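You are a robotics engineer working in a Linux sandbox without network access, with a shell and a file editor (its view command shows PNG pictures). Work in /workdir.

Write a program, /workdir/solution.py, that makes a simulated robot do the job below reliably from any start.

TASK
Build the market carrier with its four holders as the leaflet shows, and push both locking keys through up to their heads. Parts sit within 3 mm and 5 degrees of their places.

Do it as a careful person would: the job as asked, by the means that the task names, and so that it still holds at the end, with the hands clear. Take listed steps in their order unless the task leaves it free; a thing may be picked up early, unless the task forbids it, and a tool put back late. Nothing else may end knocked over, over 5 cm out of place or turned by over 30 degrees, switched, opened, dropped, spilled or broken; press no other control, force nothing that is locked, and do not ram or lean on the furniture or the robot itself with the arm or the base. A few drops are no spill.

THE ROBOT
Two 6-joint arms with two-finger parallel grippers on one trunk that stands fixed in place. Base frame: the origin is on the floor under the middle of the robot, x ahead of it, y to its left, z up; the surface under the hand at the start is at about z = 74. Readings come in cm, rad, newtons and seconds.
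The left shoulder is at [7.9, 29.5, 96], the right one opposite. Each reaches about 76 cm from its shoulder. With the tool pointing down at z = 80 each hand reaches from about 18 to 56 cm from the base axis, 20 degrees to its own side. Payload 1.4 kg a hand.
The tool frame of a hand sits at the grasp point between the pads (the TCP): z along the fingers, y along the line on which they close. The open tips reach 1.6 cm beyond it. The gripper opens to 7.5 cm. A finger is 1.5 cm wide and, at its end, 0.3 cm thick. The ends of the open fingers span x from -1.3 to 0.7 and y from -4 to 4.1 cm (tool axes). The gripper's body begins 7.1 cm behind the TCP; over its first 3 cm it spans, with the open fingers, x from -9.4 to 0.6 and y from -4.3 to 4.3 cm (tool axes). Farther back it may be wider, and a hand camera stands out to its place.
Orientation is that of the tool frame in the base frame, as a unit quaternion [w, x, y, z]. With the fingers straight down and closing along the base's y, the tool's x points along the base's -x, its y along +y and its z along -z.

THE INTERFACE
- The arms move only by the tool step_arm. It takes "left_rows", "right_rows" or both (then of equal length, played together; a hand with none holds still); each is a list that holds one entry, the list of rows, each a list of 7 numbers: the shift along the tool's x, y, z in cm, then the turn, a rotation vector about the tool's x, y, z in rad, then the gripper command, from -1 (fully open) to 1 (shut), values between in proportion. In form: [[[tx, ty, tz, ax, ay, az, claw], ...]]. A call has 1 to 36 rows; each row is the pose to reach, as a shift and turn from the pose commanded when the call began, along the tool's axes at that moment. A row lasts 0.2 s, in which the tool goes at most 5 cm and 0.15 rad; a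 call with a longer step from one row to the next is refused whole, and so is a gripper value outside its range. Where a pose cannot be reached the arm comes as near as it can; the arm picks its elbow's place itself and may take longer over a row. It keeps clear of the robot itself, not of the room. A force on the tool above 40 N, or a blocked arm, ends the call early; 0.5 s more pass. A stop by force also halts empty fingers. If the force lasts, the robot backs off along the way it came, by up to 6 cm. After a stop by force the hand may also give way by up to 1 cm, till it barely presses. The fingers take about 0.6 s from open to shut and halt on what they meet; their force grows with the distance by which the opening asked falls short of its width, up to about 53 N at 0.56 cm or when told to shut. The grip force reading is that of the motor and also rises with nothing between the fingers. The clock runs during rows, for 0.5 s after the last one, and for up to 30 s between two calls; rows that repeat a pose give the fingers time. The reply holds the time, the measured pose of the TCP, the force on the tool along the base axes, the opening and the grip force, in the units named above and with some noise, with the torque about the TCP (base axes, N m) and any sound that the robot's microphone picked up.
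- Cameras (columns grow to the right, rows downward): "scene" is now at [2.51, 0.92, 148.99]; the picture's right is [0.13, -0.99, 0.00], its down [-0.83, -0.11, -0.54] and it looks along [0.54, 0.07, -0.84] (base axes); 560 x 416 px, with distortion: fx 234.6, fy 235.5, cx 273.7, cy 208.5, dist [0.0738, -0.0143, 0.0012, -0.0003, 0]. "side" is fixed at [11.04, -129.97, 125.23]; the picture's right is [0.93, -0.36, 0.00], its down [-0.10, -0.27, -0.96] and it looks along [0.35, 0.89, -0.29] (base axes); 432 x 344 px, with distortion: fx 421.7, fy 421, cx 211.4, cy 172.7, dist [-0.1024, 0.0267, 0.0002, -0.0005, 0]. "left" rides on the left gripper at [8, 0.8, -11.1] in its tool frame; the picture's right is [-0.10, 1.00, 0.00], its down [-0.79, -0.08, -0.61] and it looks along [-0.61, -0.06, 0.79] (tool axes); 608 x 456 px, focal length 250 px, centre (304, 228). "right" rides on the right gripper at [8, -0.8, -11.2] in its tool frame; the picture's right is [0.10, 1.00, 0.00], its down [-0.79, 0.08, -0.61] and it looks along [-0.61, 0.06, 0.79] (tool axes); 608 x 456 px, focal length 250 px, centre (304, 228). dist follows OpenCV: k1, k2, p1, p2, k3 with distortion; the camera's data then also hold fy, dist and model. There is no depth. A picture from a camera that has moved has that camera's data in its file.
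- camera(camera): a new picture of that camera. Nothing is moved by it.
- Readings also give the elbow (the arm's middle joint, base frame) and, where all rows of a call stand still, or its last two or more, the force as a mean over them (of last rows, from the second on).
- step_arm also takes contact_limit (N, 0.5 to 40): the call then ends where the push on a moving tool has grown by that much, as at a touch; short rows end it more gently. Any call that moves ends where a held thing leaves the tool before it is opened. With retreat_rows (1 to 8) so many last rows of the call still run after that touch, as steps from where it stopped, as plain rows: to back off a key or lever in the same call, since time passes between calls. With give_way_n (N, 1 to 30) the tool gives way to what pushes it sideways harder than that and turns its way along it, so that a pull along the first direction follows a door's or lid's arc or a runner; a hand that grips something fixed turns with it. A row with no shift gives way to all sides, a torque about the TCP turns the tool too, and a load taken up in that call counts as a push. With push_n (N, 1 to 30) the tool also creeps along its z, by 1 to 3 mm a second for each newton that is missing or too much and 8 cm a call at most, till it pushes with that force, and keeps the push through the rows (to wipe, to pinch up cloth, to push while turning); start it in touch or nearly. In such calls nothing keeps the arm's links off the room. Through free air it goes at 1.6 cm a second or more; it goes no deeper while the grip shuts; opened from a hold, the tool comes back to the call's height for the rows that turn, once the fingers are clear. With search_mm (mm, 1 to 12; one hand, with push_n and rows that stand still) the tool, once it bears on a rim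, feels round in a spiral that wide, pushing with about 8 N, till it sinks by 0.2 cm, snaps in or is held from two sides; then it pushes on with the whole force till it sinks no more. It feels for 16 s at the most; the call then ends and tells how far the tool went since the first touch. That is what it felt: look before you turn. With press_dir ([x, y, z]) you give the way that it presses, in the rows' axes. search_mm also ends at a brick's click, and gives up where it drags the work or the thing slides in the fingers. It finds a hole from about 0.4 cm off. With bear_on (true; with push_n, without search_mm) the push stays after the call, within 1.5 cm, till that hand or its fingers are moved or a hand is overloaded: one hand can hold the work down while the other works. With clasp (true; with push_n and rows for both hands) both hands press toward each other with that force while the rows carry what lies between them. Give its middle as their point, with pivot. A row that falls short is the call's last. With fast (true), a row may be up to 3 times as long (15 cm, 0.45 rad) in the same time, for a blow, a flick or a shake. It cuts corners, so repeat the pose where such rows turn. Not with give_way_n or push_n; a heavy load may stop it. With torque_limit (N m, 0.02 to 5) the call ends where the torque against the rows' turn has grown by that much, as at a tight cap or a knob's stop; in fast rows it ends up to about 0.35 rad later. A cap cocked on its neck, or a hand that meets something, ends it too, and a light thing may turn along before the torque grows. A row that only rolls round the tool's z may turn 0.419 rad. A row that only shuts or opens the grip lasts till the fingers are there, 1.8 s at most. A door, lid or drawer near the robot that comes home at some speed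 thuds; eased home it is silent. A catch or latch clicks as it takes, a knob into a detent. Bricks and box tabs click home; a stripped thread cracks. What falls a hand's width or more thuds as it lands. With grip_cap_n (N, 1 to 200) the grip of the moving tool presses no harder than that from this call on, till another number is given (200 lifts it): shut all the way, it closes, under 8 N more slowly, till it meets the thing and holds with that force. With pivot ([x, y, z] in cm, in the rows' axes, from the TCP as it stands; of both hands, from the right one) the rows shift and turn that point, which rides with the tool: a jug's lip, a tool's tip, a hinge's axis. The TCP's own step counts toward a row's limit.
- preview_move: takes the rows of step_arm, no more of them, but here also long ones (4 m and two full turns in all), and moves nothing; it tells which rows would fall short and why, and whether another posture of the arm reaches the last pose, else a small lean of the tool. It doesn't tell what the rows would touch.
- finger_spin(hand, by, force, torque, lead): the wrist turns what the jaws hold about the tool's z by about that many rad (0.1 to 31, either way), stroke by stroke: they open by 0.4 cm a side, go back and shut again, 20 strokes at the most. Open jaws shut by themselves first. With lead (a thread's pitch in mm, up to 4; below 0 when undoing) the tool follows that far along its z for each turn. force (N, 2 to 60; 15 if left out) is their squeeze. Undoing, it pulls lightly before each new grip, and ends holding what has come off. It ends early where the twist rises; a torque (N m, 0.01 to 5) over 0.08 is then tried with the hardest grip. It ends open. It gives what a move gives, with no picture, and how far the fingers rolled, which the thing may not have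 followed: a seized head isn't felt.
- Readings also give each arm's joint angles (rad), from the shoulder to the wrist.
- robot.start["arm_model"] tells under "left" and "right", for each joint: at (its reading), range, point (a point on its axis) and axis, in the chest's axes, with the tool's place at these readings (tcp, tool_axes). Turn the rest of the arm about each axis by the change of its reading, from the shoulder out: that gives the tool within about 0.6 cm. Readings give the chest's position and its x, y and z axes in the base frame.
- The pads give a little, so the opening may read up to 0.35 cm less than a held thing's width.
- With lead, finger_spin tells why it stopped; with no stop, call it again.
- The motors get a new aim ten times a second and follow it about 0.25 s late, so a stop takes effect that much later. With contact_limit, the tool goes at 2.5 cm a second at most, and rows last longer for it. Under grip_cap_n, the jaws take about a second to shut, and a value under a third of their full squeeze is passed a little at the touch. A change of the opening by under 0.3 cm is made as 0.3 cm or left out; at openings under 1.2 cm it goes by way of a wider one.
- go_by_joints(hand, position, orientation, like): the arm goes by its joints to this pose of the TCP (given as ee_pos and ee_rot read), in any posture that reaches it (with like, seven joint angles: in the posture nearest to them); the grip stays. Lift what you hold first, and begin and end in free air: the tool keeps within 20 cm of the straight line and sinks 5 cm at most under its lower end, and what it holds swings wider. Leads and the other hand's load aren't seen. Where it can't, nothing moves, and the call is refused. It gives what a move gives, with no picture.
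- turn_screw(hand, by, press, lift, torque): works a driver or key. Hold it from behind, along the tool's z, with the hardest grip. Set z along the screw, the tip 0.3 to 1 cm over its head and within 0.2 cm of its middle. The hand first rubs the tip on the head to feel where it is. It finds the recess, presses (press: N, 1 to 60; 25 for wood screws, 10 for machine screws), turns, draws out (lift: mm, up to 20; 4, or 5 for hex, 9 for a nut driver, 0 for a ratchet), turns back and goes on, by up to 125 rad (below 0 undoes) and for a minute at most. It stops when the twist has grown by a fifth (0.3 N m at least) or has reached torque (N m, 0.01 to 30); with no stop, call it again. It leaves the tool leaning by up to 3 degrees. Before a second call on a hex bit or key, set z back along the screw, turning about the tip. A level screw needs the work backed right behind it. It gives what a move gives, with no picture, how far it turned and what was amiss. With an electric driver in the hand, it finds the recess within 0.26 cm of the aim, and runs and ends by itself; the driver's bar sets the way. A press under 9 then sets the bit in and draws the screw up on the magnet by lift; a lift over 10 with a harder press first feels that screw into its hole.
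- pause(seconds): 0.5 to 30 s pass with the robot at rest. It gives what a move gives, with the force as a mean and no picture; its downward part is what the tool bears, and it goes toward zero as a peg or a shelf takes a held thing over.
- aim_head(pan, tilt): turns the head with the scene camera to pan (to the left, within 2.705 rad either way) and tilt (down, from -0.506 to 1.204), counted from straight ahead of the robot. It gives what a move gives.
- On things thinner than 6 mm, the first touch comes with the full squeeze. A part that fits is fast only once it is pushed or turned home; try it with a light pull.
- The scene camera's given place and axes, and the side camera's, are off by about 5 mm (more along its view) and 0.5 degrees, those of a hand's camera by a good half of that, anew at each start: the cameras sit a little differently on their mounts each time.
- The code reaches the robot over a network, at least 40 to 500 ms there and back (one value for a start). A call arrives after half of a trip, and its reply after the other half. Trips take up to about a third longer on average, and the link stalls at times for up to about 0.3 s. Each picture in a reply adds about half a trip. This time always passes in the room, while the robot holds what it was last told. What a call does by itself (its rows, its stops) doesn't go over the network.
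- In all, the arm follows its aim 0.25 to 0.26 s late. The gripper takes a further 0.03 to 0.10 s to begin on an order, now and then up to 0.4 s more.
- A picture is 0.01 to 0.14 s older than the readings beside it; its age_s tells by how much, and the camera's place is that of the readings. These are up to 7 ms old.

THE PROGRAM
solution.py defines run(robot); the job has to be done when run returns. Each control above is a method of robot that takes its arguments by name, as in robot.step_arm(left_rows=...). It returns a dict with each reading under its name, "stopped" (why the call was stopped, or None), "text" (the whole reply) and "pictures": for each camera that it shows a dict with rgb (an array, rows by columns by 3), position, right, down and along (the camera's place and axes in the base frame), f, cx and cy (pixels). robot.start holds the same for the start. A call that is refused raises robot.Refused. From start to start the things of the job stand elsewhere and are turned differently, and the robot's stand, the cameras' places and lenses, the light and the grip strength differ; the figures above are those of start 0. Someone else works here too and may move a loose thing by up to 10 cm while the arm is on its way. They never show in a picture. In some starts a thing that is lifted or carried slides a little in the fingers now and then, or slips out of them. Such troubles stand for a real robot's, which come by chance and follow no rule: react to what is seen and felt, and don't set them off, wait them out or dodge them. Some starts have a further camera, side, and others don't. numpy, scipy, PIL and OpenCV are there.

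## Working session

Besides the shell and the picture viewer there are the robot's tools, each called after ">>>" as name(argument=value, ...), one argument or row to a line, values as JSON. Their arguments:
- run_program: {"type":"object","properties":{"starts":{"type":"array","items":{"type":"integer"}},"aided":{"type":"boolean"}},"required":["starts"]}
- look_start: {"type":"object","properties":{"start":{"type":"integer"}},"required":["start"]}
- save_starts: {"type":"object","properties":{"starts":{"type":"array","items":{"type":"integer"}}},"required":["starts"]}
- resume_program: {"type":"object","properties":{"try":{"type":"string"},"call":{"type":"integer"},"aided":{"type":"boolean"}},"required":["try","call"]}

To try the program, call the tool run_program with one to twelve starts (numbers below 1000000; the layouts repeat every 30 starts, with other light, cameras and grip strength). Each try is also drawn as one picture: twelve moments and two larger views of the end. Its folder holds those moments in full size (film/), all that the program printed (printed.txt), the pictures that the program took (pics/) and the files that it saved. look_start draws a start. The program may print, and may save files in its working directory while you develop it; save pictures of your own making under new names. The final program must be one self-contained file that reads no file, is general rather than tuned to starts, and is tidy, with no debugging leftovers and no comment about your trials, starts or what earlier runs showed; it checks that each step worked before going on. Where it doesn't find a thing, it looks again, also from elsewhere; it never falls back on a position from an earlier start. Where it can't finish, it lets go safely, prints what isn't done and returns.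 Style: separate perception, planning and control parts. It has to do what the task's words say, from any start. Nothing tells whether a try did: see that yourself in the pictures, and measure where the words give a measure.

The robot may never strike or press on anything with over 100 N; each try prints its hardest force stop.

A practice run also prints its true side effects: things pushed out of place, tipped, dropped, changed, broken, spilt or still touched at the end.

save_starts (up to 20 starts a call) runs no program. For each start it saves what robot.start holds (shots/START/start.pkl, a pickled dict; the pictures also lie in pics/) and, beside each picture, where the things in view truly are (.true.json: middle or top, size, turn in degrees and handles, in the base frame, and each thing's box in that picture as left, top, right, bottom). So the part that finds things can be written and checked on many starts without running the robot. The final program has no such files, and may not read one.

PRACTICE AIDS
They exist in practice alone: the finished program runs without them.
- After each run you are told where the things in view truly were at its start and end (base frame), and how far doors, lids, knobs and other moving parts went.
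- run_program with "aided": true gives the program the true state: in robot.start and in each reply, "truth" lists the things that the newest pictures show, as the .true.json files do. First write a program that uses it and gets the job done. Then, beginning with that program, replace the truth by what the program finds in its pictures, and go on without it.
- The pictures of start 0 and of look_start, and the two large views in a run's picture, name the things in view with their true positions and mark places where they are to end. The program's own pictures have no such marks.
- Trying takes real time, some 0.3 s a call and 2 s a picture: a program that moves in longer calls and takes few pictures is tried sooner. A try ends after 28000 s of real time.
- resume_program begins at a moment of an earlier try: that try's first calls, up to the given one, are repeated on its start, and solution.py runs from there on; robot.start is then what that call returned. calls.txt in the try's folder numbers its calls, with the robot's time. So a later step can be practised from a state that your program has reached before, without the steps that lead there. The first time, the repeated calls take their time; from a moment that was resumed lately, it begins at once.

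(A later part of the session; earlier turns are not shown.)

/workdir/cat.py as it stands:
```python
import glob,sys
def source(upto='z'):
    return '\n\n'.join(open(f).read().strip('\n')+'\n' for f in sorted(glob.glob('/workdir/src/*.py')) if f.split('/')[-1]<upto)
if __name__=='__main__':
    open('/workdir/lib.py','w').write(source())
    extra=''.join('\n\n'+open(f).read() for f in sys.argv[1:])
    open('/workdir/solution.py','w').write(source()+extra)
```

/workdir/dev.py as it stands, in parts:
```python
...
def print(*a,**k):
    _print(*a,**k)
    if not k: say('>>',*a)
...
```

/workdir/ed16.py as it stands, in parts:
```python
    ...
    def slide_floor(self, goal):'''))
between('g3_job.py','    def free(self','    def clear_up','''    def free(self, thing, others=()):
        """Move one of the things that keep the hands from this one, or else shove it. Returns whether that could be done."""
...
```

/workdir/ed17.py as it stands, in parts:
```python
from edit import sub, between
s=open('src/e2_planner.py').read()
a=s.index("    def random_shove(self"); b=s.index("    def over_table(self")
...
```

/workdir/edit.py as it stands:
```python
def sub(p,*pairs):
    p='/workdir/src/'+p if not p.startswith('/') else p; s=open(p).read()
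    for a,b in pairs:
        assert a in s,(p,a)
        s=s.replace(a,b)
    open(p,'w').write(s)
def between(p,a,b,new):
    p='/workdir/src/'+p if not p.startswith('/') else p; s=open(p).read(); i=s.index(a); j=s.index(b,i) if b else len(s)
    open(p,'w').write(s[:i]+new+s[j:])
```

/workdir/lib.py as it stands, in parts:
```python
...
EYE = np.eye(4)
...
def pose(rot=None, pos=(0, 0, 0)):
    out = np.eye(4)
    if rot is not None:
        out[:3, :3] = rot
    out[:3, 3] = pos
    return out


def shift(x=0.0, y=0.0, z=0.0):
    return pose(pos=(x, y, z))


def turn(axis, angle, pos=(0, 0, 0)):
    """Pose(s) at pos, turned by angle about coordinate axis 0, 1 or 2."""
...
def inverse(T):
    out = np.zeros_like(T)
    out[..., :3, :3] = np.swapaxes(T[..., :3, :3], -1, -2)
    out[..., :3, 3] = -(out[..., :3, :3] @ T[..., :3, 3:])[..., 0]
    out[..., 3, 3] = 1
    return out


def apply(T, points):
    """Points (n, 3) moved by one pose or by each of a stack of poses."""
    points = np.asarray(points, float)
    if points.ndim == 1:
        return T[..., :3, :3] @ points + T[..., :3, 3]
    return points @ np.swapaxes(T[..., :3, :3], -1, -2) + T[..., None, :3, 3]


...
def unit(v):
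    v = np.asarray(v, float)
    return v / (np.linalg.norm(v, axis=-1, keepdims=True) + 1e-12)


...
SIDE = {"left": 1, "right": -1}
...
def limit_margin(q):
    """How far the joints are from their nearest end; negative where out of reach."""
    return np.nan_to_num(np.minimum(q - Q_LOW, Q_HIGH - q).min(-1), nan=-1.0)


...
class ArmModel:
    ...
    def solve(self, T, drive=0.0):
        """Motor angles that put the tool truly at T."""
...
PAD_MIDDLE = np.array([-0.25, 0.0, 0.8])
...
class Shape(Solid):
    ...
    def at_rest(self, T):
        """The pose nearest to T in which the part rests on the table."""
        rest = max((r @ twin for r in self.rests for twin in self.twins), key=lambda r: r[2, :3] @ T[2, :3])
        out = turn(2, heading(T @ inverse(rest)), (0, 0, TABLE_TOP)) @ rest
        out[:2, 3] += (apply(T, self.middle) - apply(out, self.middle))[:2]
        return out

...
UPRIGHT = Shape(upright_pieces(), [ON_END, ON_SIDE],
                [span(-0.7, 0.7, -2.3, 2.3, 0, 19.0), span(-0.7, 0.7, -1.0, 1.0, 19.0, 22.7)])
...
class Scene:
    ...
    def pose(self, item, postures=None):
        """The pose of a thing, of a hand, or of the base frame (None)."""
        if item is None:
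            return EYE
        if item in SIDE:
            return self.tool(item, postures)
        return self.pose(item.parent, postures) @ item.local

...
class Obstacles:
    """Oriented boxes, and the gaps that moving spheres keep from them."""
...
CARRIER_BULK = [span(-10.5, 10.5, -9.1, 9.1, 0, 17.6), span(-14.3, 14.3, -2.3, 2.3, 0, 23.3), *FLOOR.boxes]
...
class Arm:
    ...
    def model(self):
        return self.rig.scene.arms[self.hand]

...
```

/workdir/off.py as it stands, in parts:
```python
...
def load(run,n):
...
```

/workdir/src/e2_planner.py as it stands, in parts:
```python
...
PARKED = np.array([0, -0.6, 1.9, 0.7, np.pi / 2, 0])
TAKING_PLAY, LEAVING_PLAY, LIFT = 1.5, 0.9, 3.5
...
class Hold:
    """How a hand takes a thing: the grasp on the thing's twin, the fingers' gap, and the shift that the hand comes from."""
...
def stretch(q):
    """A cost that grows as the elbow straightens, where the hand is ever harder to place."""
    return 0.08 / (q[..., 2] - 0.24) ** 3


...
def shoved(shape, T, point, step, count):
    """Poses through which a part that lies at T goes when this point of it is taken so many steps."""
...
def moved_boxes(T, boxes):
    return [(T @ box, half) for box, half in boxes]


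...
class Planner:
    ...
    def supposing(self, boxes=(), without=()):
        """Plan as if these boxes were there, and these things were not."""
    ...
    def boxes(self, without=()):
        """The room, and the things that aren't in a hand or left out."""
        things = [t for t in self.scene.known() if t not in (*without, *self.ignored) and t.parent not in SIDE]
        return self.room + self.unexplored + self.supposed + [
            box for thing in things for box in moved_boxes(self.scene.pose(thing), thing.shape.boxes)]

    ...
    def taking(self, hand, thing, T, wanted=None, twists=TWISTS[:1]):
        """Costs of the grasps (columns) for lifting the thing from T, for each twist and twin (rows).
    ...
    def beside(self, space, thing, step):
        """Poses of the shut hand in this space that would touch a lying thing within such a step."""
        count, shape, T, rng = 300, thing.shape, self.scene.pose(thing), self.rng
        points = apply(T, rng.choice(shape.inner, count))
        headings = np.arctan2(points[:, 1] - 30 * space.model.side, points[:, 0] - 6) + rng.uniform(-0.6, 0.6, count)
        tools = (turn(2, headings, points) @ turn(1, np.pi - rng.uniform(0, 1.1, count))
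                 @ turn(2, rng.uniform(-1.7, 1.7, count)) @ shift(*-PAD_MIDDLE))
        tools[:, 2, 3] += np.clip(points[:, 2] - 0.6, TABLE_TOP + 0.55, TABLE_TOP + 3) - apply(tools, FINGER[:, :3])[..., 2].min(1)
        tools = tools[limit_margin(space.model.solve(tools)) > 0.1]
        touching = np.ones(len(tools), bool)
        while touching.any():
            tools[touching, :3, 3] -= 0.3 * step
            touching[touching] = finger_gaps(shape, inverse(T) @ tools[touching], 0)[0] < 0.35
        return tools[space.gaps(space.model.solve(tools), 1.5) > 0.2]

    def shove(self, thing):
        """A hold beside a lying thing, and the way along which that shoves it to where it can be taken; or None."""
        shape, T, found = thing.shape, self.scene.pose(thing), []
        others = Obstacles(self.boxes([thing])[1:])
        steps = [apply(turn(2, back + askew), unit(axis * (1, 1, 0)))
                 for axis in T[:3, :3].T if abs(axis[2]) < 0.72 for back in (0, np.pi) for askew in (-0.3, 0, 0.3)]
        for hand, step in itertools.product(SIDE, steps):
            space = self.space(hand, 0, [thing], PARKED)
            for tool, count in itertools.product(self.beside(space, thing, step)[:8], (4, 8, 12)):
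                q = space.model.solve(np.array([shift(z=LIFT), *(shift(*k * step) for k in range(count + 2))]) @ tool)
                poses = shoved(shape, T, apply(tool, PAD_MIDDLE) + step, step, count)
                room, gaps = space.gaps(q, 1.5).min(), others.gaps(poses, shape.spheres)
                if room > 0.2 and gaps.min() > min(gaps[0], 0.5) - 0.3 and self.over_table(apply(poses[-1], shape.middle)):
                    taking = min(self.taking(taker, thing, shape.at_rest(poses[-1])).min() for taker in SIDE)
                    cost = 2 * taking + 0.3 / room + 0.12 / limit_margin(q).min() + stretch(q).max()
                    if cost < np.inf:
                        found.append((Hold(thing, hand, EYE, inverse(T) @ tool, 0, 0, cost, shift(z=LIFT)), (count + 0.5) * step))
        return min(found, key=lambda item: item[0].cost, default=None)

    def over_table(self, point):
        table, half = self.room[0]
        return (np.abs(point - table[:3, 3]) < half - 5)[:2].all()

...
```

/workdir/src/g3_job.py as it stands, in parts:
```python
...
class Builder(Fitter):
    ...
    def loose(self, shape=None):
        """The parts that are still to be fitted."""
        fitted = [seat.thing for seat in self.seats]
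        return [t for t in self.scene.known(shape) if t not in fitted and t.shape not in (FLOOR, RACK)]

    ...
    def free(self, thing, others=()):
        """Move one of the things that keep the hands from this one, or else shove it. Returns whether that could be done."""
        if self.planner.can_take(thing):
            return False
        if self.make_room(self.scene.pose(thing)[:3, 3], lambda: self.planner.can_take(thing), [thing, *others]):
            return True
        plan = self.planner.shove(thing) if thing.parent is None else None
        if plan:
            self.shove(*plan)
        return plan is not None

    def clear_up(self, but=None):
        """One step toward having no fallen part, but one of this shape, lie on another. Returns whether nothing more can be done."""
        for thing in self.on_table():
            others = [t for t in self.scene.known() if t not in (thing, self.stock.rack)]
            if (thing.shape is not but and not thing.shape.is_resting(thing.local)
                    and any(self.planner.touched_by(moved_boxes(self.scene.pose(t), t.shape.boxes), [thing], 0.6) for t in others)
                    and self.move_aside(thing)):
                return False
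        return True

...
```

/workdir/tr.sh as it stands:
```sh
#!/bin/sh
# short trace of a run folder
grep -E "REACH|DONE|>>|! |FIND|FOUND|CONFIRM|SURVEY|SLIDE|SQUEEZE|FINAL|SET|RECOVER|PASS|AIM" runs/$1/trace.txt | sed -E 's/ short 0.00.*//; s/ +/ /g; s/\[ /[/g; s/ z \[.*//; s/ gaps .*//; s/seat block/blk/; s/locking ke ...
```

```bash
cd /workdir && cat > ed18.py <<'E'
from edit import sub, between
between('e2_planner.py',"    def shove(self, thing):","    def over_table(self",'''    def shoves(self, thing):
        """Yields (hold, way, end): a hold beside a lying thing, a way to shove it along, and where it then lies."""
        shape, T = thing.shape, self.scene.pose(thing)
        others = Obstacles(self.boxes([thing])[1:])
        steps = [apply(turn(2, back + askew), unit(axis * (1, 1, 0)))
                 for axis in T[:3, :3].T if abs(axis[2]) < 0.72 for back in (0, np.pi) for askew in (-0.3, 0, 0.3)]
        for hand, step in itertools.product(SIDE, steps):
            space = self.space(hand, 0, [thing], PARKED)
            for tool, count in itertools.product(self.beside(space, thing, step)[:10], (4, 7, 10, 13)):
                q = space.model.solve(np.array([shift(z=LIFT), *(shift(*k * step) for k in range(count + 2))]) @ tool)
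                poses = shoved(shape, T, apply(tool, PAD_MIDDLE) + step, step, count)
                room, gaps = space.gaps(q, 1.5).min(), others.gaps(poses, shape.spheres)
                if room > 0.2 and gaps.min() > min(gaps[0], 0.8) - 0.6 and self.over_table(apply(poses[-1], shape.middle)):
                    cost = 0.3 / room + 0.12 / limit_margin(q).min() + stretch(q).max()
                    hold = Hold(thing, hand, EYE, inverse(T) @ tool, 0, 0, cost, shift(z=LIFT))
                    yield hold, (count + 0.5) * step, shape.at_rest(poses[-1])

''')
sub('e2_planner.py',("count, shape, T, rng = 300, thing.shape","count, shape, T, rng = 1000, thing.shape"))
between('g3_job.py',"        plan = self.planner.shove(thing) if","    def clear_up(",'''        return thing.parent is None and self.shove_out(thing)

    def shove_out(self, thing):
        """Shove a thing to where no more than loose parts keep the hands from it. Returns whether that could be done."""
        planner = self.planner
        shoves = list(planner.shoves(thing))
        with planner.supposing(moved_boxes(self.scene.pose(self.floor), CARRIER_BULK), self.loose()):
            costs = [hold.cost + 2 * min(planner.taking(hand, thing, end).min() for hand in SIDE) for hold, _, end in shoves]
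        if min(costs, default=np.inf) == np.inf:
            return False
        self.shove(*shoves[np.argmin(costs)][:2])
        return True

''')
E
python3 ed18.py && cat > c2.py <<'E'
from off import *
import time
for n in (91,528):
    x=load('026_start16',n); th=[t for t in x.loose(UPRIGHT) if t.local[2,2]<.5][0]; P=x.planner
    x.shove=lambda h,w:print('  SHOVE',h.hand,h.cost,h.tool(th.local)[:3,2:].T.ravel(),w)
    for k in range(3):
        t0=time.time(); r=x.shove_out(th)
        print(n,time.time()-t0,r)
E
python3 c2.py; grep -n "shove" dev.py
```

```text
  SHOVE left 1.9238950066797895 [ 0.66 -0.08 -0.74 66.45  9.19 75.81] [ 1.24 -7.4   0.  ]
91 13.801254510879517 True
  SHOVE right 2.431554418087406 [  0.48   0.35  -0.81  68.51 -13.87  75.96] [-7.4  -1.24  0.  ]
91 14.719446659088135 True
  SHOVE right 1.3708785726817319 [  0.56   0.24  -0.79  68.69 -13.87  75.87] [-9.53  4.41  0.  ]
91 14.266151666641235 True
  SHOVE right 1.503787334759429 [  0.57   0.38  -0.72  68.71 -13.91  75.9 ] [-10.41   1.39   0.  ]
528 12.999224424362183 True
  SHOVE right 2.749077390524187 [  0.48   0.35  -0.81  68.54 -13.87  75.96] [-10.35  -1.75   0.  ]
528 12.176037788391113 True
  SHOVE right 1.513953979140942 [  0.57   0.18  -0.8   68.83 -15.13  75.84] [-10.41   1.39   0.  ]
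528 13.476328611373901 True
93:hook(Handler,'shove',lambda x,h,w:say('SLIDE shove',w.round(1)))
```

```bash
cd /workdir && python3 lint.py && python3 cat.py dev.py && cp -r src bak/src_027 && cat dev.py && df -h . | tail -1
```

```text
undefined set() set() unused set() long lines 2
import pickle,time,traceback,os,base64,zlib
np.set_printoptions(suppress=True,linewidth=200,precision=2)
LOG=[]; NP=[0]; CUR={}
class Spy:
    def __init__(s,r): s.r=r; s.start=r.start; s.Refused=r.Refused; s.truth=r.start.get('truth'); s.t=0; s.n=0
    def __getattr__(s,k):
        def f(**kw):
            rep=getattr(s.r,k)(**kw); s.n+=1
            if rep.get('truth'): s.truth=rep['truth']
            s.t=rep.get('t',s.t)
            if k=='go_by_joints': say('  AIM #%d'%s.n,kw['hand'],np.round(kw['position'],0))
            if k in('step_arm','go_by_joints'):
                extra={a:b for a,b in rep.items() if not a.startswith(('left_','right_','chest','head')) and 'allow a turn' not in a and 'stops so far' not in a and a not in('t','text','pictures','truth','stopped')}
                if extra or rep['stopped']: say('    !',s.n,rep['stopped'],extra)
            return rep
        return f
def say(*a):
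    with open('trace.txt','a') as f: print(*a,file=f)
def overlay(sc,pic,name):
    s=2; im=cv2.resize(pic.rgb[:,:,::-1],None,fx=s,fy=s,interpolation=cv2.INTER_CUBIC); im=np.uint8(255*(im/255)**.75); scr=sc.screens(pic)
    for t in sc.known():
        si=sc.sight(pic,t,scr)
        for u in si.traced(EYE)[0]: cv2.circle(im,tuple(np.int32(((u+.5)*s-.5)*16)),14,(0,255,0) if t in pic.fits else (255,0,255),-1,cv2.LINE_AA,4)
    cv2.imwrite(name,im,[cv2.IMWRITE_JPEG_QUALITY,80])
def hook(cls,name,before=None,after=None):
    f=getattr(cls,name)
    def g(s,*a,**k):
        if before: before(s,*a,**k)
        r=f(s,*a,**k)
        if after: after(s,r,*a,**k)
        return r
    setattr(cls,name,g)
def fmt(T):
    v=to_vector(T); return '[%.1f %.1f %.1f|%.1f %.1f %.1f]'%(*v[:3]*10,*np.degrees(v[3:]))
def state(x,tag,force=False):
    if 'seat' not in CUR: return say('    %s #%d'%(tag,x.rig.robot.n))
    h,seat=CUR['hold'],CUR['seat']; arm=x.arms[h.hand]
    if not h.thing.known: return
    say('    %s #%d'%(tag,x.rig.robot.n),fmt(x.offset(h.thing,seat)),'sway%s'%((x.seat_pose(seat)-x.planned_pose(seat))[:3,3]@x.planned_pose(seat)[:3,:3]*10).round(1) if seat.bearers else '','F%s'%arm.force.round() if force else '')
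def a_look(x,pic,cam):
    if x.planner.unexplored: return
    NP[0]+=1
    if cam!='scene' or pic.misses: overlay(x.scene,pic,'o%03d.jpg'%NP[0])
    pass; th=x.scene.held('left') or x.scene.held('right') or (CUR['hold'].thing if 'hold' in CUR else None)
    g=lambda t:'%d/%d'%(pic.fits[t].hits,pic.fits[t].count) if t in pic.fits else 'MISS' if t in pic.misses else '-'
    state(x,'o%d%s %s fl %s'%(NP[0],cam[0],g(th) if th else '',g(x.floor))+''.join(' !'+t.name.split()[-1][:3]+'*'*int(t.missed) for t in pic.misses))
def b_reach(x,hold):
    CUR.pop('seat',None); CUR['hold']=hold; T=hold.tool(x.scene.pose(hold.thing))
    say('REACH #%d t%.0f'%(x.rig.robot.n,x.rig.robot.t),hold.thing.name,T[:3,3].round(1),hold.hand,'c%.2f w%.1f'%(hold.cost,hold.width),apply(hold.grasp,PAD_MIDDLE).round(1),'z',T[:3,2].round(1))
def a_reach(x,r,hold): say('    at',fmt(shift(*-PAD_MIDDLE)@inverse(hold.tool(x.scene.pose(hold.thing)))@x.arms[hold.hand].tool()@shift(*PAD_MIDDLE)))
def a_pick(x,r,hold): say('    held',fmt(inverse(shift(*PAD_MIDDLE))@hold.thing.local@hold.grasp@shift(*PAD_MIDDLE)),'gap',x.arms[hold.hand].gap)
def b_insert(x,hold,seat): CUR.update(hold=hold,seat=seat,tries=0); say('  INSERT',seat.place[:3,3].round(1),'z',(x.seat_pose(seat)@hold.grasp)[:3,2].round(1))
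def truth_of(x,thing):
    m=apply(x.scene.pose(thing),thing.shape.middle); c=[t for t in x.rig.robot.truth or [] if np.linalg.norm(m-t['centre'])<2.5 and t['name'].split()[-1]==thing.name.split()[-1]]
    return (c[0]['centre'],c[0]['yaw'],c[0]['tilt'],c[0]['foot_top_z']) if c else ()
def a_insert(x,r,hold,seat): say('  DONE',hold.thing.name,'tries',CUR['tries'],'short %.2f'%seat.short,*truth_of(x,hold.thing)); CUR.pop('seat')
def b_go_in(x,*a): CUR['tries']+=1; say('   try',CUR['tries'])
def a_play(arm,r,*a,**k): LOG.append((arm.rig.robot.n,arm.hand,arm.command,arm.q,arm.way,arm.force,arm.gap,getattr(arm.rig.scene.held(arm.hand),'name',None)))
def snap(x):
    sc=x.scene; ix=lambda t:t if t is None or t in SIDE else sc.things.index(t)
    return dict(arms={h:dict({k:v for k,v in vars(a).items() if k not in('rig','friction')},fr=vars(a.friction)) for h,a in x.arms.items()},
        models={h:(m.nominal_seat,m.errors) for h,m in sc.arms.items()},head=sc.head,cov=sc.covariance,things=[(ix(t.parent),t.local) for t in sc.things],
        table=x.stock.table,leaflet=x.stock.leaflet,seats=[(ix(s.thing),s.short) for s in x.seats],n=x.rig.robot.n)
def save(x):
    if x.hold is None and x.seats and x.rig.robot.n!=CUR.get('saved'): CUR['saved']=x.rig.robot.n; pickle.dump(snap(x),open('s%04d.pkl'%x.rig.robot.n,'wb'))
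def restore(robot,d):
    spy=Spy(robot); spy.start=dict(robot.start,pictures={h:robot.camera(camera=h)['pictures'][h] for h in SIDE}); spy.n=d['n']+2
    if 'left_ee_pos' not in spy.start: spy.start.update({k:v for k,v in robot.pause(seconds=.5).items() if k!='pictures'}); spy.n+=1
    x=Builder(spy); sc=x.scene; th=lambda i:i if i is None or i in SIDE else sc.things[i]
    for h,a in x.arms.items():
        v=dict(d['arms'][h]); vars(a.friction).update(v.pop('fr')); vars(a).update(v); sc.arms[h].nominal_seat,sc.arms[h].errors=d['models'][h]
    sc.head,sc.covariance,sc.postures=d['head'],d['cov'],x.rig.postures()
    for t,(p,l) in zip(sc.things,d['things']): t.parent,t.local=th(p),l
    x.stock.table,x.stock.leaflet=d['table'],d['leaflet']; sc.furniture=[(LEAFLET,d['leaflet'],.3)]
    x.planner.room=surroundings(d['table'])+moved_boxes(d['leaflet'],LEAFLET.boxes); x.planner.unexplored=[]
    x.seats=leaflet_seats(np.sign(sc.pose(x.floor)[0,1]))
    for s,(t,short) in zip(x.seats,d['seats']): s.thing,s.short=th(t),short
    return x
hook(Explorer,'look',after=a_look); hook(Handler,'reach',b_reach,a_reach); hook(Handler,'pick',after=a_pick); hook(Fitter,'insert',b_insert,a_insert); hook(Fitter,'go_in',b_go_in)
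hook(Fitter,'work_in',lambda x,*a:state(x,'start'),lambda x,r,*a:state(x,'worked %s'%r,True)); hook(Arm,'play',after=a_play)
hook(Handler,'set_down',lambda x,h,s:say('  SET',s[:3,3].round(1),'up%.0f'%s[2,2])); hook(Handler,'slide_floor',lambda x,g:say('SLIDE',g[:3,3].round(1)))
hook(Fitter,'squeeze_home',lambda x,s:say('SQUEEZE short %.2f'%s.short),lambda x,r,s:say('  DONE squeeze short %.2f'%s.short,'gaps',[round(l[6],2) for l in LOG[-6:]],*truth_of(x,s.thing)))
hook(Explorer,'find_again',lambda x,*ts:[say('FIND #%d'%x.rig.robot.n,t.name,x.scene.pose(t)[:3,3].round(1)) for t in ts],lambda x,r,*ts:[say('  FOUND',x.scene.pose(t)[:3,3].round(1),'up%.1f'%x.scene.pose(t)[2,2]) for t in ts])
hook(Explorer,'confirm',lambda x,t:say('  CONFIRM?',t.name,apply(x.scene.pose(t),t.shape.middle).round(1),'up',x.scene.pose(t)[2,:3]),lambda x,r,t:say('  CONFIRMED',r,*(truth_of(x,t) if r else ())))
def a_survey(x,r):
    out=[]
    for t in x.rig.robot.start.get('truth') or []:
        d=min([np.linalg.norm(apply(x.scene.pose(k),k.shape.middle)-t['centre']) for k in x.scene.known() if k.name.split()[-1]==t['name'].split()[-1]]+[99])
        if d>.8: out.append('%s %.1f'%(t['name'],d))
    say('SURVEY #%d missing'%x.rig.robot.n,[t.name for t in x.stock.missing()],'off',out,'least seen',sorted((t.seen,t.name[-5:]) for t in x.scene.known())[:2])
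hook(Explorer,'survey',after=a_survey)
hook(Handler,'pass_on',lambda x,a,T,b:say('  PASS',apply(T,a.thing.shape.middle).round(1),'w%.1f c%.1f'%(b.width,b.cost),apply(b.grasp,PAD_MIDDLE).round(1)),lambda x,r,a,T,b:a_pick(x,r,b))
hook(Handler,'shove',lambda x,h,w:say('SLIDE shove',w.round(1)))
hook(Builder,'recover',lambda x:(CUR.pop('seat',None),say('RECOVER #%d'%x.rig.robot.n)))
hook(Builder,'misplaced',after=lambda x,r:say('FINAL',[NAMES[s.shape] for s in r],*[NAMES[s.shape].split()[-1][:3]+fmt(inverse(x.planned_pose(s))@x.scene.pose(s.thing)) for s in x.seats[12:]]))
for m in ('fill','draw_in','finish'): hook(Builder,m,lambda x,*a:save(x))
_print=print
def print(*a,**k):
    _print(*a,**k)
    if not k: say('>>',*a)
_run=run
def run(robot):
    spy=Spy(robot)
    try: _run(spy)
    finally: pickle.dump(LOG,open('log.pkl','wb')); print('calls',spy.n,'t',spy.t)
/dev/vda        252G  3.1G   79G   4% /
```

>>> run_program(
  starts=[7,8,16,25,1,20],
  aided=true,
)

```text
start 7: the program ran to its end; ended at 1793 s after 1032 calls; force stops 0; side effects: none; picture: runs/027_start7/film.png
truly, at the start (base frame, cm): carrier floor middle [56.0, 1.5, 74.9], turned -90.0 degrees; long divider middle [54.8, -19.3, 77.4], turned 0.0 degrees; long divider middle [54.8, -23.5, 77.4], turned 0.0 degrees; long divider middle [54.8, -27.7, 77.4], turned 0.0 degrees; cross divider middle [54.8, -31.9, 77.0], turned 0.0 degrees; carrier upright middle [55.8, -45.9, 74.7], turned 99.0 degrees; locking key middle [34.9, 9.7, 74.9], turned 167.0 degrees; carrier upright middle [73.8, -42.6, 74.7], turned 121.0 degrees; locking key middle [33.3, -6.3, 74.9], turned 145.0 degrees; handle bar middle [40.6, 1.5, 74.8], turned -90.0 degrees; stall card middle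 [39.9, -25.6, 77.9], turned -90.0 degrees; seat block middle [57.9, 47.0, 75.6], turned 139.0 degrees; market holder middle [46.2, 48.5, 81.9], turned 106.0 degrees; seat block middle [38.5, 32.2, 75.6], turned 144.0 degrees; market holder middle [52.1, 34.9, 81.9], turned 175.0 degrees; seat block middle [34.3, 42.5, 75.6], turned -152.0 degrees
truly, at the end (base frame, cm): carrier floor middle [46.2, -0.7, 74.9], turned -93.0 degrees; long divider middle [55.5, -1.2, 77.4], turned 86.0 degrees; long divider middle [46.2, -0.6, 77.4], turned 87.0 degrees; long divider middle [36.8, -0.1, 77.4], turned 86.0 degrees; cross divider middle [46.1, -0.6, 77.8], turned -3.0 degrees; carrier upright middle [45.4, -12.4, 85.8], turned 87.0 degrees; locking key middle [45.4, -12.1, 96.1], turned -93.0 degrees; carrier upright middle [46.9, 11.1, 85.8], turned 87.0 degrees; locking key middle [46.8, 10.8, 96.2], turned 87.0 degrees; handle bar middle [46.1, -0.6, 94.4], turned -93.0 degrees; stall card middle [46.1, -0.6, 96.7], turned -93.0 degrees; seat block middle [41.5, 5.2, 76.4], turned 86.0 degrees; market holder middle [40.7, -5.8, 83.7], turned -3.0 degrees; seat block middle [50.8, -6.5, 76.4], turned 87.0 degrees; market holder middle [51.3, 4.8, 83.7], turned 177.0 degrees; seat block middle [40.8, -5.9, 76.4], turned 87.0 degrees
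calls 1032 t 1793.0

start 8: the program ran to its end; ended at 1494 s after 874 calls; force stops 0; side effects: none; picture: runs/027_start8/film.png
truly, at the start (base frame, cm): carrier floor middle [52.9, 0.5, 74.9], turned -89.0 degrees; long divider middle [49.6, -18.2, 77.4], turned -1.0 degrees; long divider middle [49.5, -22.4, 77.4], turned -1.0 degrees; long divider middle [49.4, -26.6, 77.4], turned -1.0 degrees; cross divider middle [49.3, -30.9, 77.0], turned -1.0 degrees; carrier upright middle [63.7, -33.9, 85.3], turned 168.0 degrees; locking key middle [28.9, 22.8, 74.9], turned 112.0 degrees; carrier upright middle [37.8, -29.2, 78.6], turned 92.0 degrees; locking key middle [30.2, -7.1, 74.9], turned -122.0 degrees; handle bar middle [37.0, 1.2, 74.8], turned -84.0 degrees; stall card middle [34.6, -24.0, 77.9], turned -92.0 degrees; seat block middle [36.7, 23.0, 75.6], turned 77.0 degrees; market holder middle [50.1, 40.9, 81.9], turned 28.0 degrees; seat block middle [36.0, 48.7, 75.6], turned 8.0 degrees; market holder middle [46.1, 24.5, 81.9], turned 3.0 degrees; seat block middle [36.2, 36.1, 75.6], turned 20.0 degrees
truly, at the end (base frame, cm): carrier floor middle [46.5, -0.2, 74.9], turned -92.0 degrees; long divider middle [55.9, -0.6, 77.4], turned 88.0 degrees; long divider middle [46.5, -0.2, 77.4], turned 88.0 degrees; long divider middle [37.1, 0.2, 77.4], turned 88.0 degrees; cross divider middle [46.4, -0.2, 77.8], turned -2.0 degrees; carrier upright middle [46.0, -11.9, 85.8], turned -92.0 degrees; locking key middle [46.9, 11.3, 96.1], turned 88.0 degrees; carrier upright middle [46.9, 11.6, 85.8], turned 88.0 degrees; locking key middle [46.0, -11.6, 96.2], turned -92.0 degrees; handle bar middle [46.4,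 -0.1, 94.4], turned -92.0 degrees; stall card middle [46.4, -0.1, 96.7], turned -92.0 degrees; seat block middle [41.7, 5.7, 76.4], turned 88.0 degrees; market holder middle [51.1, -5.8, 83.7], turned -3.0 degrees; seat block middle [51.7, 5.2, 76.4], turned -93.0 degrees; market holder middle [51.5, 5.2, 83.7], turned -2.0 degrees; seat block middle [41.3, -5.5, 76.4], turned -92.0 degrees
calls 874 t 1493.8

start 16: the program ran to its end; ended at 1812 s after 1005 calls; force stops 0; side effects: none; picture: runs/027_start16/film.png
truly, at the start (base frame, cm): carrier floor middle [50.8, 5.8, 74.9], turned -90.0 degrees; long divider middle [43.4, -15.8, 77.4], turned 6.0 degrees; long divider middle [43.9, -20.0, 77.4], turned 6.0 degrees; long divider middle [44.3, -24.2, 77.4], turned 6.0 degrees; cross divider middle [44.8, -28.3, 77.0], turned 6.0 degrees; carrier upright middle [66.3, -3.7, 74.7], turned -62.0 degrees; locking key middle [36.3, 34.0, 74.9], turned 1.0 degrees; carrier upright middle [67.2, -21.3, 85.3], turned -36.0 degrees; locking key middle [29.0, 24.5, 74.9], turned -23.0 degrees; handle bar middle [33.8, 6.6, 74.8], turned -82.0 degrees; stall card middle [29.3, -23.7, 77.9], turned -84.0 degrees; seat block middle [38.6, 28.6, 75.6], turned 94.0 degrees; market holder middle [51.3, 42.4, 81.9], turned -8.0 degrees; seat block middle [39.3, 40.0, 75.6], turned -91.0 degrees; market holder middle [48.0, 27.3, 81.9], turned 2.0 degrees; seat block middle [33.0, 50.8, 75.6], turned 128.0 degrees
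truly, at the end (base frame, cm): carrier floor middle [45.6, 4.4, 74.9], turned -89.0 degrees; long divider middle [54.9, 4.6, 77.4], turned -89.0 degrees; long divider middle [45.5, 4.4, 77.4], turned 91.0 degrees; long divider middle [36.1, 4.3, 77.4], turned 91.0 degrees; cross divider middle [45.5, 4.4, 77.8], turned 1.0 degrees; carrier upright middle [45.8, -7.4, 85.8], turned -89.0 degrees; locking key middle [45.3, 15.9, 96.2], turned 91.0 degrees; carrier upright middle [45.3, 16.2, 85.8], turned -89.0 degrees; locking key middle [45.8, -7.1, 96.2], turned -89.0 degrees; handle bar middle [45.5, 4.4, 94.4], turned -89.0 degrees; stall card middle [45.5, 4.4, 96.7], turned -89.0 degrees; seat block middle [40.4, 9.9, 76.4], turned 91.0 degrees; market holder middle [50.5, -0.9, 83.7], turned 1.0 degrees; seat block middle [50.4, 10.1, 76.4], turned -89.0 degrees; market holder middle [50.3, 10.1, 83.7], turned 1.0 degrees; seat block middle [40.7, -1.3, 76.4], turned 91.0 degrees
Mishap: a thing was not where it had been
Mishap: the left arm was stopped
calls 1005 t 1811.7

start 25: the program ran to its end; ended at 2508 s after 1208 calls; force stops 0; side effects: none; picture: runs/027_start25/film.png
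truly, at the start (base frame, cm): carrier floor middle [45.2, 2.4, 74.9], turned -89.0 degrees; long divider middle [47.5, -20.2, 77.4], turned -10.0 degrees; long divider middle [46.8, -24.4, 77.4], turned -10.0 degrees; long divider middle [46.1, -28.5, 77.4], turned -10.0 degrees; cross divider middle [45.4, -32.6, 77.0], turned -10.0 degrees; carrier upright middle [28.6, -13.7, 76.3], turned 94.0 degrees; locking key middle [21.6, 4.0, 74.9], turned 77.0 degrees; carrier upright middle [61.3, -17.8, 75.4], turned -160.0 degrees; locking key middle [22.2, -6.9, 74.9], turned 90.0 degrees; handle bar middle [27.6, 0.7, 74.8], turned -86.0 degrees; stall card middle [31.8, -24.0, 77.9], turned -99.0 degrees; seat block middle [29.1, 35.3, 75.6], turned -170.0 degrees; market holder middle [39.4, 36.7, 81.9], turned -19.0 degrees; seat block middle [46.9, 50.6, 75.6], turned -39.0 degrees; market holder middle [33.9, 23.8, 81.9], turned 0.0 degrees; seat block middle [29.1, 48.9, 75.6], turned -94.0 degrees
truly, at the end (base frame, cm): carrier floor middle [45.2, 2.4, 74.9], turned -89.0 degrees; long divider middle [54.6, 2.7, 77.4], turned -89.0 degrees; long divider middle [45.2, 2.5, 77.4], turned 91.0 degrees; long divider middle [35.8, 2.2, 77.4], turned 91.0 degrees; cross divider middle [45.2, 2.5, 77.8], turned 1.0 degrees; carrier upright middle [45.4, -9.4, 85.8], turned 91.0 degrees; locking key middle [45.4, -9.1, 96.2], turned -89.0 degrees; carrier upright middle [44.9, 14.2, 85.8], turned 91.0 degrees; locking key middle [44.9, 13.9, 96.1], turned 91.0 degrees; handle bar middle [45.2, 2.5, 94.4], turned -89.0 degrees; stall card middle [45.3, 2.5, 96.7], turned -89.0 degrees; seat block middle [50.1, 8.1, 76.4], turned -89.0 degrees; market holder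 middle [49.9, 8.0, 83.7], turned 1.0 degrees; seat block middle [40.3, -3.3, 76.4], turned -89.0 degrees; market holder middle [50.2, -2.9, 83.7], turned 1.0 degrees; seat block middle [50.3, -3.1, 76.4], turned 91.0 degrees
Mishap: the fingers missed the seat block
Mishap: no clear path for the left arm
Mishap: the seat block won't go into its seat
calls 1208 t 2507.4

start 1: the program ran to its end; ended at 492 s after 255 calls; force stops 0; side effects: none; picture: runs/027_start1/film.png
truly, at the start (base frame, cm): carrier floor middle [51.7, 4.8, 74.9], turned -90.0 degrees; long divider middle [43.1, -15.4, 77.4], turned 0.0 degrees; long divider middle [43.1, -19.6, 77.4], turned 0.0 degrees; long divider middle [43.1, -23.8, 77.4], turned 0.0 degrees; cross divider middle [43.1, -28.0, 77.0], turned 0.0 degrees; carrier upright middle [61.2, -38.5, 85.3], turned -14.0 degrees; locking key middle [28.4, 15.2, 74.9], turned 33.0 degrees; carrier upright middle [53.8, -41.2, 85.3], turned 158.0 degrees; locking key middle [28.7, -1.5, 74.9], turned 10.0 degrees; handle bar middle [35.0, 7.1, 74.8], turned -88.0 degrees; stall card middle [28.3, -21.7, 77.9], turned -90.0 degrees; market holder middle [47.9, 41.3, 81.9], turned -2.0 degrees; seat block middle [38.4, 44.3, 75.6], turned 19.0 degrees; market holder middle [44.5, 26.4, 81.9], turned -18.0 degrees; seat block middle [36.4, 52.9, 75.6], turned 40.0 degrees; market holder middle [57.5, 27.6, 81.9], turned -1.0 degrees
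truly, at the end (base frame, cm): carrier floor middle [51.7, 4.8, 74.9], turned -90.0 degrees; long divider middle [43.1, -15.4, 77.4], turned 0.0 degrees; long divider middle [43.1, -19.6, 77.4], turned 0.0 degrees; long divider middle [43.1, -23.8, 77.4], turned 0.0 degrees; cross divider middle [43.1, -28.0, 77.0], turned 0.0 degrees; carrier upright middle [61.2, -38.5, 85.3], turned -14.0 degrees; locking key middle [28.4, 15.2, 74.9], turned 33.0 degrees; carrier upright middle [53.8, -41.2, 85.3], turned 158.0 degrees; locking key middle [28.7, -1.5, 74.9], turned 10.0 degrees; handle bar middle [35.0, 7.1, 74.8], turned -88.0 degrees; stall card middle [28.3, -21.7, 77.9], turned -90.0 degrees; seat block middle [46.7, 10.4, 76.4], turned -90.0 degrees; market holder middle [47.9, 41.3, 81.9], turned -2.0 degrees; seat block middle [46.6, -0.8, 76.4], turned -90.0 degrees; market holder middle [44.5, 26.4, 81.9], turned -18.0 degrees; seat block middle [56.7, 10.4, 76.4], turned -90.0 degrees
Mishap: the long divider's seat is out of reach
Mishap: the long divider's seat is out of reach
Mishap: the long divider's seat is out of reach
Mishap: the long divider's seat is out of reach
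Mishap: the long divider's seat is out of reach
Mishap: the long divider's seat is out of reach
Mishap: the long divider's seat is out of reach
Mishap: the long divider's seat is out of reach
Mishap: the long divider's seat is out of reach
Not finished: the long divider's seat is out of reach. Still to be fitted: long divider, long divider, long divider, cross divider, holder, holder, holder, holder, upright, upright, handle bar, locking key, locking key, stall card.
calls 255 t 488.5

start 20: the program ran to its end; ended at 2467 s after 1153 calls; force stops 0; side effects: cr stand tipped; picture: runs/027_start20/film.png
truly, at the start (base frame, cm): carrier floor middle [55.7, 7.3, 74.9], turned -93.0 degrees; long divider middle [54.8, -14.3, 77.4], turned 0.0 degrees; long divider middle [54.8, -18.5, 77.4], turned 0.0 degrees; long divider middle [54.8, -22.7, 77.4], turned 0.0 degrees; cross divider middle [54.8, -26.9, 77.0], turned 0.0 degrees; carrier upright middle [69.2, -23.6, 85.3], turned -39.0 degrees; locking key middle [34.5, 12.0, 74.9], turned 119.0 degrees; carrier upright middle [72.4, -17.2, 85.3], turned 96.0 degrees; locking key middle [33.5, -14.1, 74.9], turned -117.0 degrees; handle bar middle [40.3, 7.8, 74.8], turned -88.0 degrees; stall card middle [40.0, -20.6, 77.9], turned -90.0 degrees; seat block middle [63.2, 38.8, 75.6], turned -174.0 degrees; market holder middle [49.4, 51.6, 81.9], turned -48.0 degrees; seat block middle [35.0, 50.3, 75.6], turned -103.0 degrees; market holder middle [52.8, 28.1, 81.9], turned -4.0 degrees; seat block middle [36.1, 39.0, 75.6], turned -70.0 degrees
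truly, at the end (base frame, cm): carrier floor middle [45.8, 4.8, 74.9], turned -93.0 degrees; long divider middle [55.3, 4.4, 77.4], turned 87.0 degrees; long divider middle [36.4, 5.3, 77.4], turned 87.0 degrees; long divider middle [45.9, 4.8, 77.4], turned 87.0 degrees; cross divider middle [45.8, 4.9, 77.8], turned -3.0 degrees; carrier upright middle [44.6, -6.2, 86.0], turned 87.0 degrees; locking key middle [45.3, 17.7, 96.3], turned 87.0 degrees; carrier upright middle [45.9, 17.3, 86.0], turned 87.0 degrees; locking key middle [44.0, -5.2, 96.3], turned -93.0 degrees; handle bar middle [44.7, 6.1, 94.6], turned -93.0 degrees; stall card middle [51.5, -43.9, 74.1], turned -153.0 degrees; seat block middle [41.1, 10.7, 76.4], turned -93.0 degrees; market holder middle [40.6, -0.3, 83.7], turned 178.0 degrees; seat block middle [50.7, -0.9, 77.1], turned -91.0 degrees; market holder middle [51.6, 1.0, 84.6], turned 2.0 degrees; seat block middle [51.2, 10.2, 76.7], turned 88.0 degrees
Mishap: a thing was not where it had been
Mishap: the left arm was stopped
Mishap: a thing was not where it had been
Mishap: the cross divider's seat is out of reach
Mishap: the rack can't be found
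Mishap: no way to take a stall card
Mishap: no way to take a stall card
Mishap: no way to take a stall card
Mishap: no way to take a stall card
Mishap: no way to take a stall card
Mishap: no way to take a stall card
Mishap: no way to take a stall card
Mishap: no way to take a stall card
Not finished: no way to take a stall card. Still to be fitted: stall card.
calls 1153 t 2406.4
```

```bash
cd /workdir && ./tr.sh 027_start1 150 | head -20; echo; ./tr.sh 027_start20 170
```

```text
SURVEY #41 missing [] off ['blk 0.8', 'seat block 0.9'] least seen [(6, 'g key'), (7, 'g key')]
#41 blk [30. 31.4 76.8] right c3.54 w4.4 [0. 0. 2.4] ok1
#78 blk [35.1 52.9 76.8] left c0.60 w4.4 [0. 0. 2.1] SET [31.8 34.3 74. ] up1
#107 blk [31.7 33.8 77. ] left c1.77 w5.3 [0. 0. 2.4] ok1
#142 blk [36.9 44.3 76.8] left c1.74 w4.4 [0. 0. 2.4] ok1
#182 blk [58.3 44.8 76.7] left c6.30 w4.4 [0. 0. 2.1] SET [34.5 48.1 74. ] up1
#212 blk [34.7 48. 76.9] left c1.37 w5.3 [0. 0. 2.1] ok1
>> Mishap: the long's seat is out of reach
RECOVER #245
>> Mishap: the long's seat is out of reach
RECOVER #248
>> Mishap: the long's seat is out of reach
RECOVER #249
>> Mishap: the long's seat is out of reach
RECOVER #250
>> Mishap: the long's seat is out of reach
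RECOVER #251
>> Mishap: the long's seat is out of reach
RECOVER #252


SURVEY #42 missing [] off [] least seen [(6, 'g key'), (7, 'g key')]
#42 handle bar [40.4 6.9 76.1] right c1.53 w3.4 [0. 0. 1.4] SET [47.1 -45.1 74. ] up1
#69 key [35. 10.3 76.7] left c0.88 w1.9 [-1. 0. 1.9] SET [32.1 22.7 74. ] up1
SLIDE [45. 3.6 74. ]
#97 carrier floor [46.9 2.3 76.5] left c0.34 w4.3 [-5.6 8.7 2. ]
#113 blk [34.5 50.1 77. ] left c1.70 w5.3 [0. 0. 2.4] ok1
#148 blk [36.1 38.9 76.9] left c1.42 w4.4 [0. 0. 2.1] ok1
#189 blk [42.9 28.2 77. ] left c1.61 w4.4 [0. 0. 2.4]
FIND #195 holder [52.9 27.8 74. ]
FIND #195 blk [63.2 38.5 74. ]
 CONFIRM? holder [52.8 37.7 81.9] up [0. 0. 1.]
 CONFIRMED True [52.7, 38.0, 81.9] -1.0 0 [74.0, 89.8]
 CONFIRM? blk [63.3 38.5 75.6] up [0. -0. 1.]
 AIM #221 left [62. 28. 95.]
 CONFIRMED True [63.2, 38.8, 75.6] -174.0 0 [74.0, 77.2]
 FOUND [52.8 37.7 74. ] up1.0
 FOUND [63.3 38.5 74. ] up1.0
>> Mishap: a thing was not where it had been
RECOVER #222
#224 blk [42.8 28.3 76.8] left c1.69 w4.4 [0. 0. 2.4] ok1
#258 holder [66.1 25.3 87.6] left c1.54 w0.7 [1.8 -3.5 13.2] SET [40.6 27.7 74. ] up1
#290 holder [52.2 33.5 87.8] left c0.56 w0.7 [-4.2 0. 13.2] SET [36.2 43.8 74. ] up1
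#319 blk [62.6 38.4 76.5] left c1.49 w4.4 [0. 0. 2.1] SET [53.7 39. 74. ] up1
#347 blk [53.7 39.1 77. ] left c1.72 w4.4 [0. 0. 2.1] ok1
#380 long [46.9 -14.4 79.2] left c2.39 w0.8 [7. 0. 3.7]
 ! 395 stopped in row 12 (left hand): the held thing left the tool; the commanded pose is now the measured one {'stopped in row 12 (left hand)': 'the held thing left the 
>> Mishap: the left arm was stopped
RECOVER #395
FIND #396 long [58.9 -7.5 79.1]
 AIM #399 left [34. 29. 116.]
 AIM #403 right [51. 3. 101.]
 CONFIRM? long [56.8 -11.8 76.7] up [-0.01 -0.98 -0.19]
 CONFIRMED True [56.7, -11.3, 76.7] -7.0 103 [75.6, 77.8]
 FOUND [56.5 -14.1 77.2] up-0.2
#418 long [49.3 -10.5 78.2] right c4.54 w4.8 [-7. -0.9 2.4]
FIND #419 rack [54.8 -27.4 74. ]
 FOUND [53.9 -26.5 74. ] up1.0
>> Mishap: a thing was not where it had been
RECOVER #422
#424 long [49.2 -10.5 78.2] right c4.46 w4.8 [-7. -0.9 2.4]
 PASS [41.8 8.3 105.2] w0.8 c7.6 [3. 0. 3.7] ok1
#482 long [52.5 -22. 79.3] right c0.76 w0.8 [-1.6 0. 3.7] ok1
#526 long [53.3 -17.8 79.3] right c0.69 w0.8 [-1.6 0. 3.7] ok1
#565 cross [50.7 -25.9 78.4] right c1.02 w0.7 [2.6 0. 3. ]
>> Mishap: the cross's seat is out of reach
RECOVER #587 SET [52.7 -40.4 74. ] up1
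#601 cross [54.6 -40.5 77.6] right c1.16 w0.7 [-2.6 0. 3. ] ok1
#638 holder [37.4 47.9 87.6] left c0.62 w0.7 [4.2 -0.7 13.2] ok1
#675 holder [36.5 29.7 87.8] left c0.57 w0.7 [4.2 0. 13.2] ok1
#715 holder [51.3 48.2 87.6] left c0.47 w0.7 [0. 3.5 13.2] ok1
#755 holder [61.2 47.6 82.5] left c4.28 w3.1 [-2.6 3.2 8.5]
 AIM #776 left [36. 9. 92.] ok1
#804 upright [71.8 -17.7 93.8] right c1.44 w1.4 [0. 0. 20.] ok1
#843 upright [68.7 -23.6 86. ] right c1.17 w4.6 [0. 0. 12.] ok1
#884 handle bar [44.3 -44.9 75.7] right c2.21 w3.4 [-2. 0. 1.4] ok1
#924 key [31.6 21.5 76.2] left c1.80 w1.6 [-1.4 0. 1.4] ok97.0]
SQUEEZE short 2.53
#966 key [45.8 14. 97.9] left c0.61 w3.4 [-0.3 0. 2.2] ok0.02
#986 key [33.5 -13. 76.4] left c1.94 w1.9 [-1. 0. 2.] ok97.1]
SQUEEZE short 2.45
#1022 key [44.8 -5.2 97.8] right c0.67 w3.4 [-0.3 0. 2. ] ok0.04
#1043 stall card [39.6 -20.2 79.4] right c1.62 w0.2 [1.8 0. 3.9]
 AIM #1060 right [49. -8. 100.]
FIND #1062 rack [53.9 -26.5 74. ]
>> Mishap: the rack can't be found
RECOVER #1068 SET [52.8 -46.7 74. ] up1
FIND #1084 stall card [52.8 -46.7 74. ]
 CONFIRM? stall card [64.1 -20. 76.1] up [-0.35 -0.67 -0.65]
 CONFIRMED False
 CONFIRM? stall card [64.2 -20.2 76.2] up [0.48 0.65 -0.59]
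 CONFIRMED False
 CONFIRM? stall card [64.2 -20.1 76.3] up [0.6 0.65 0.46]
 CONFIRMED False
 CONFIRM? stall card [51.5 -44.3 74.1] up [0. 1. 0.]
 CONFIRMED True [51.5, -43.9, 74.1] -153.0 90 [74.0, 74.2]
 FOUND [52.7 -46.6 74.1] up0.0
>> Mishap: no way to take a stall card
RECOVER #1146
>> Mishap: no way to take a stall card
RECOVER #1147
>> Mishap: no way to take a stall card
RECOVER #1148
>> Mishap: no way to take a stall card
RECOVER #1149
>> Mishap: no way to take a stall card
RECOVER #1150
>> Mishap: no way to take a stall card
RECOVER #1151
>> Mishap: no way to take a stall card
RECOVER #1152
>> Mishap: no way to take a stall card
>> Not finished: no way to take a stall card. Still to be fitted: stall card.
>> calls 1153 t 2406.4
```

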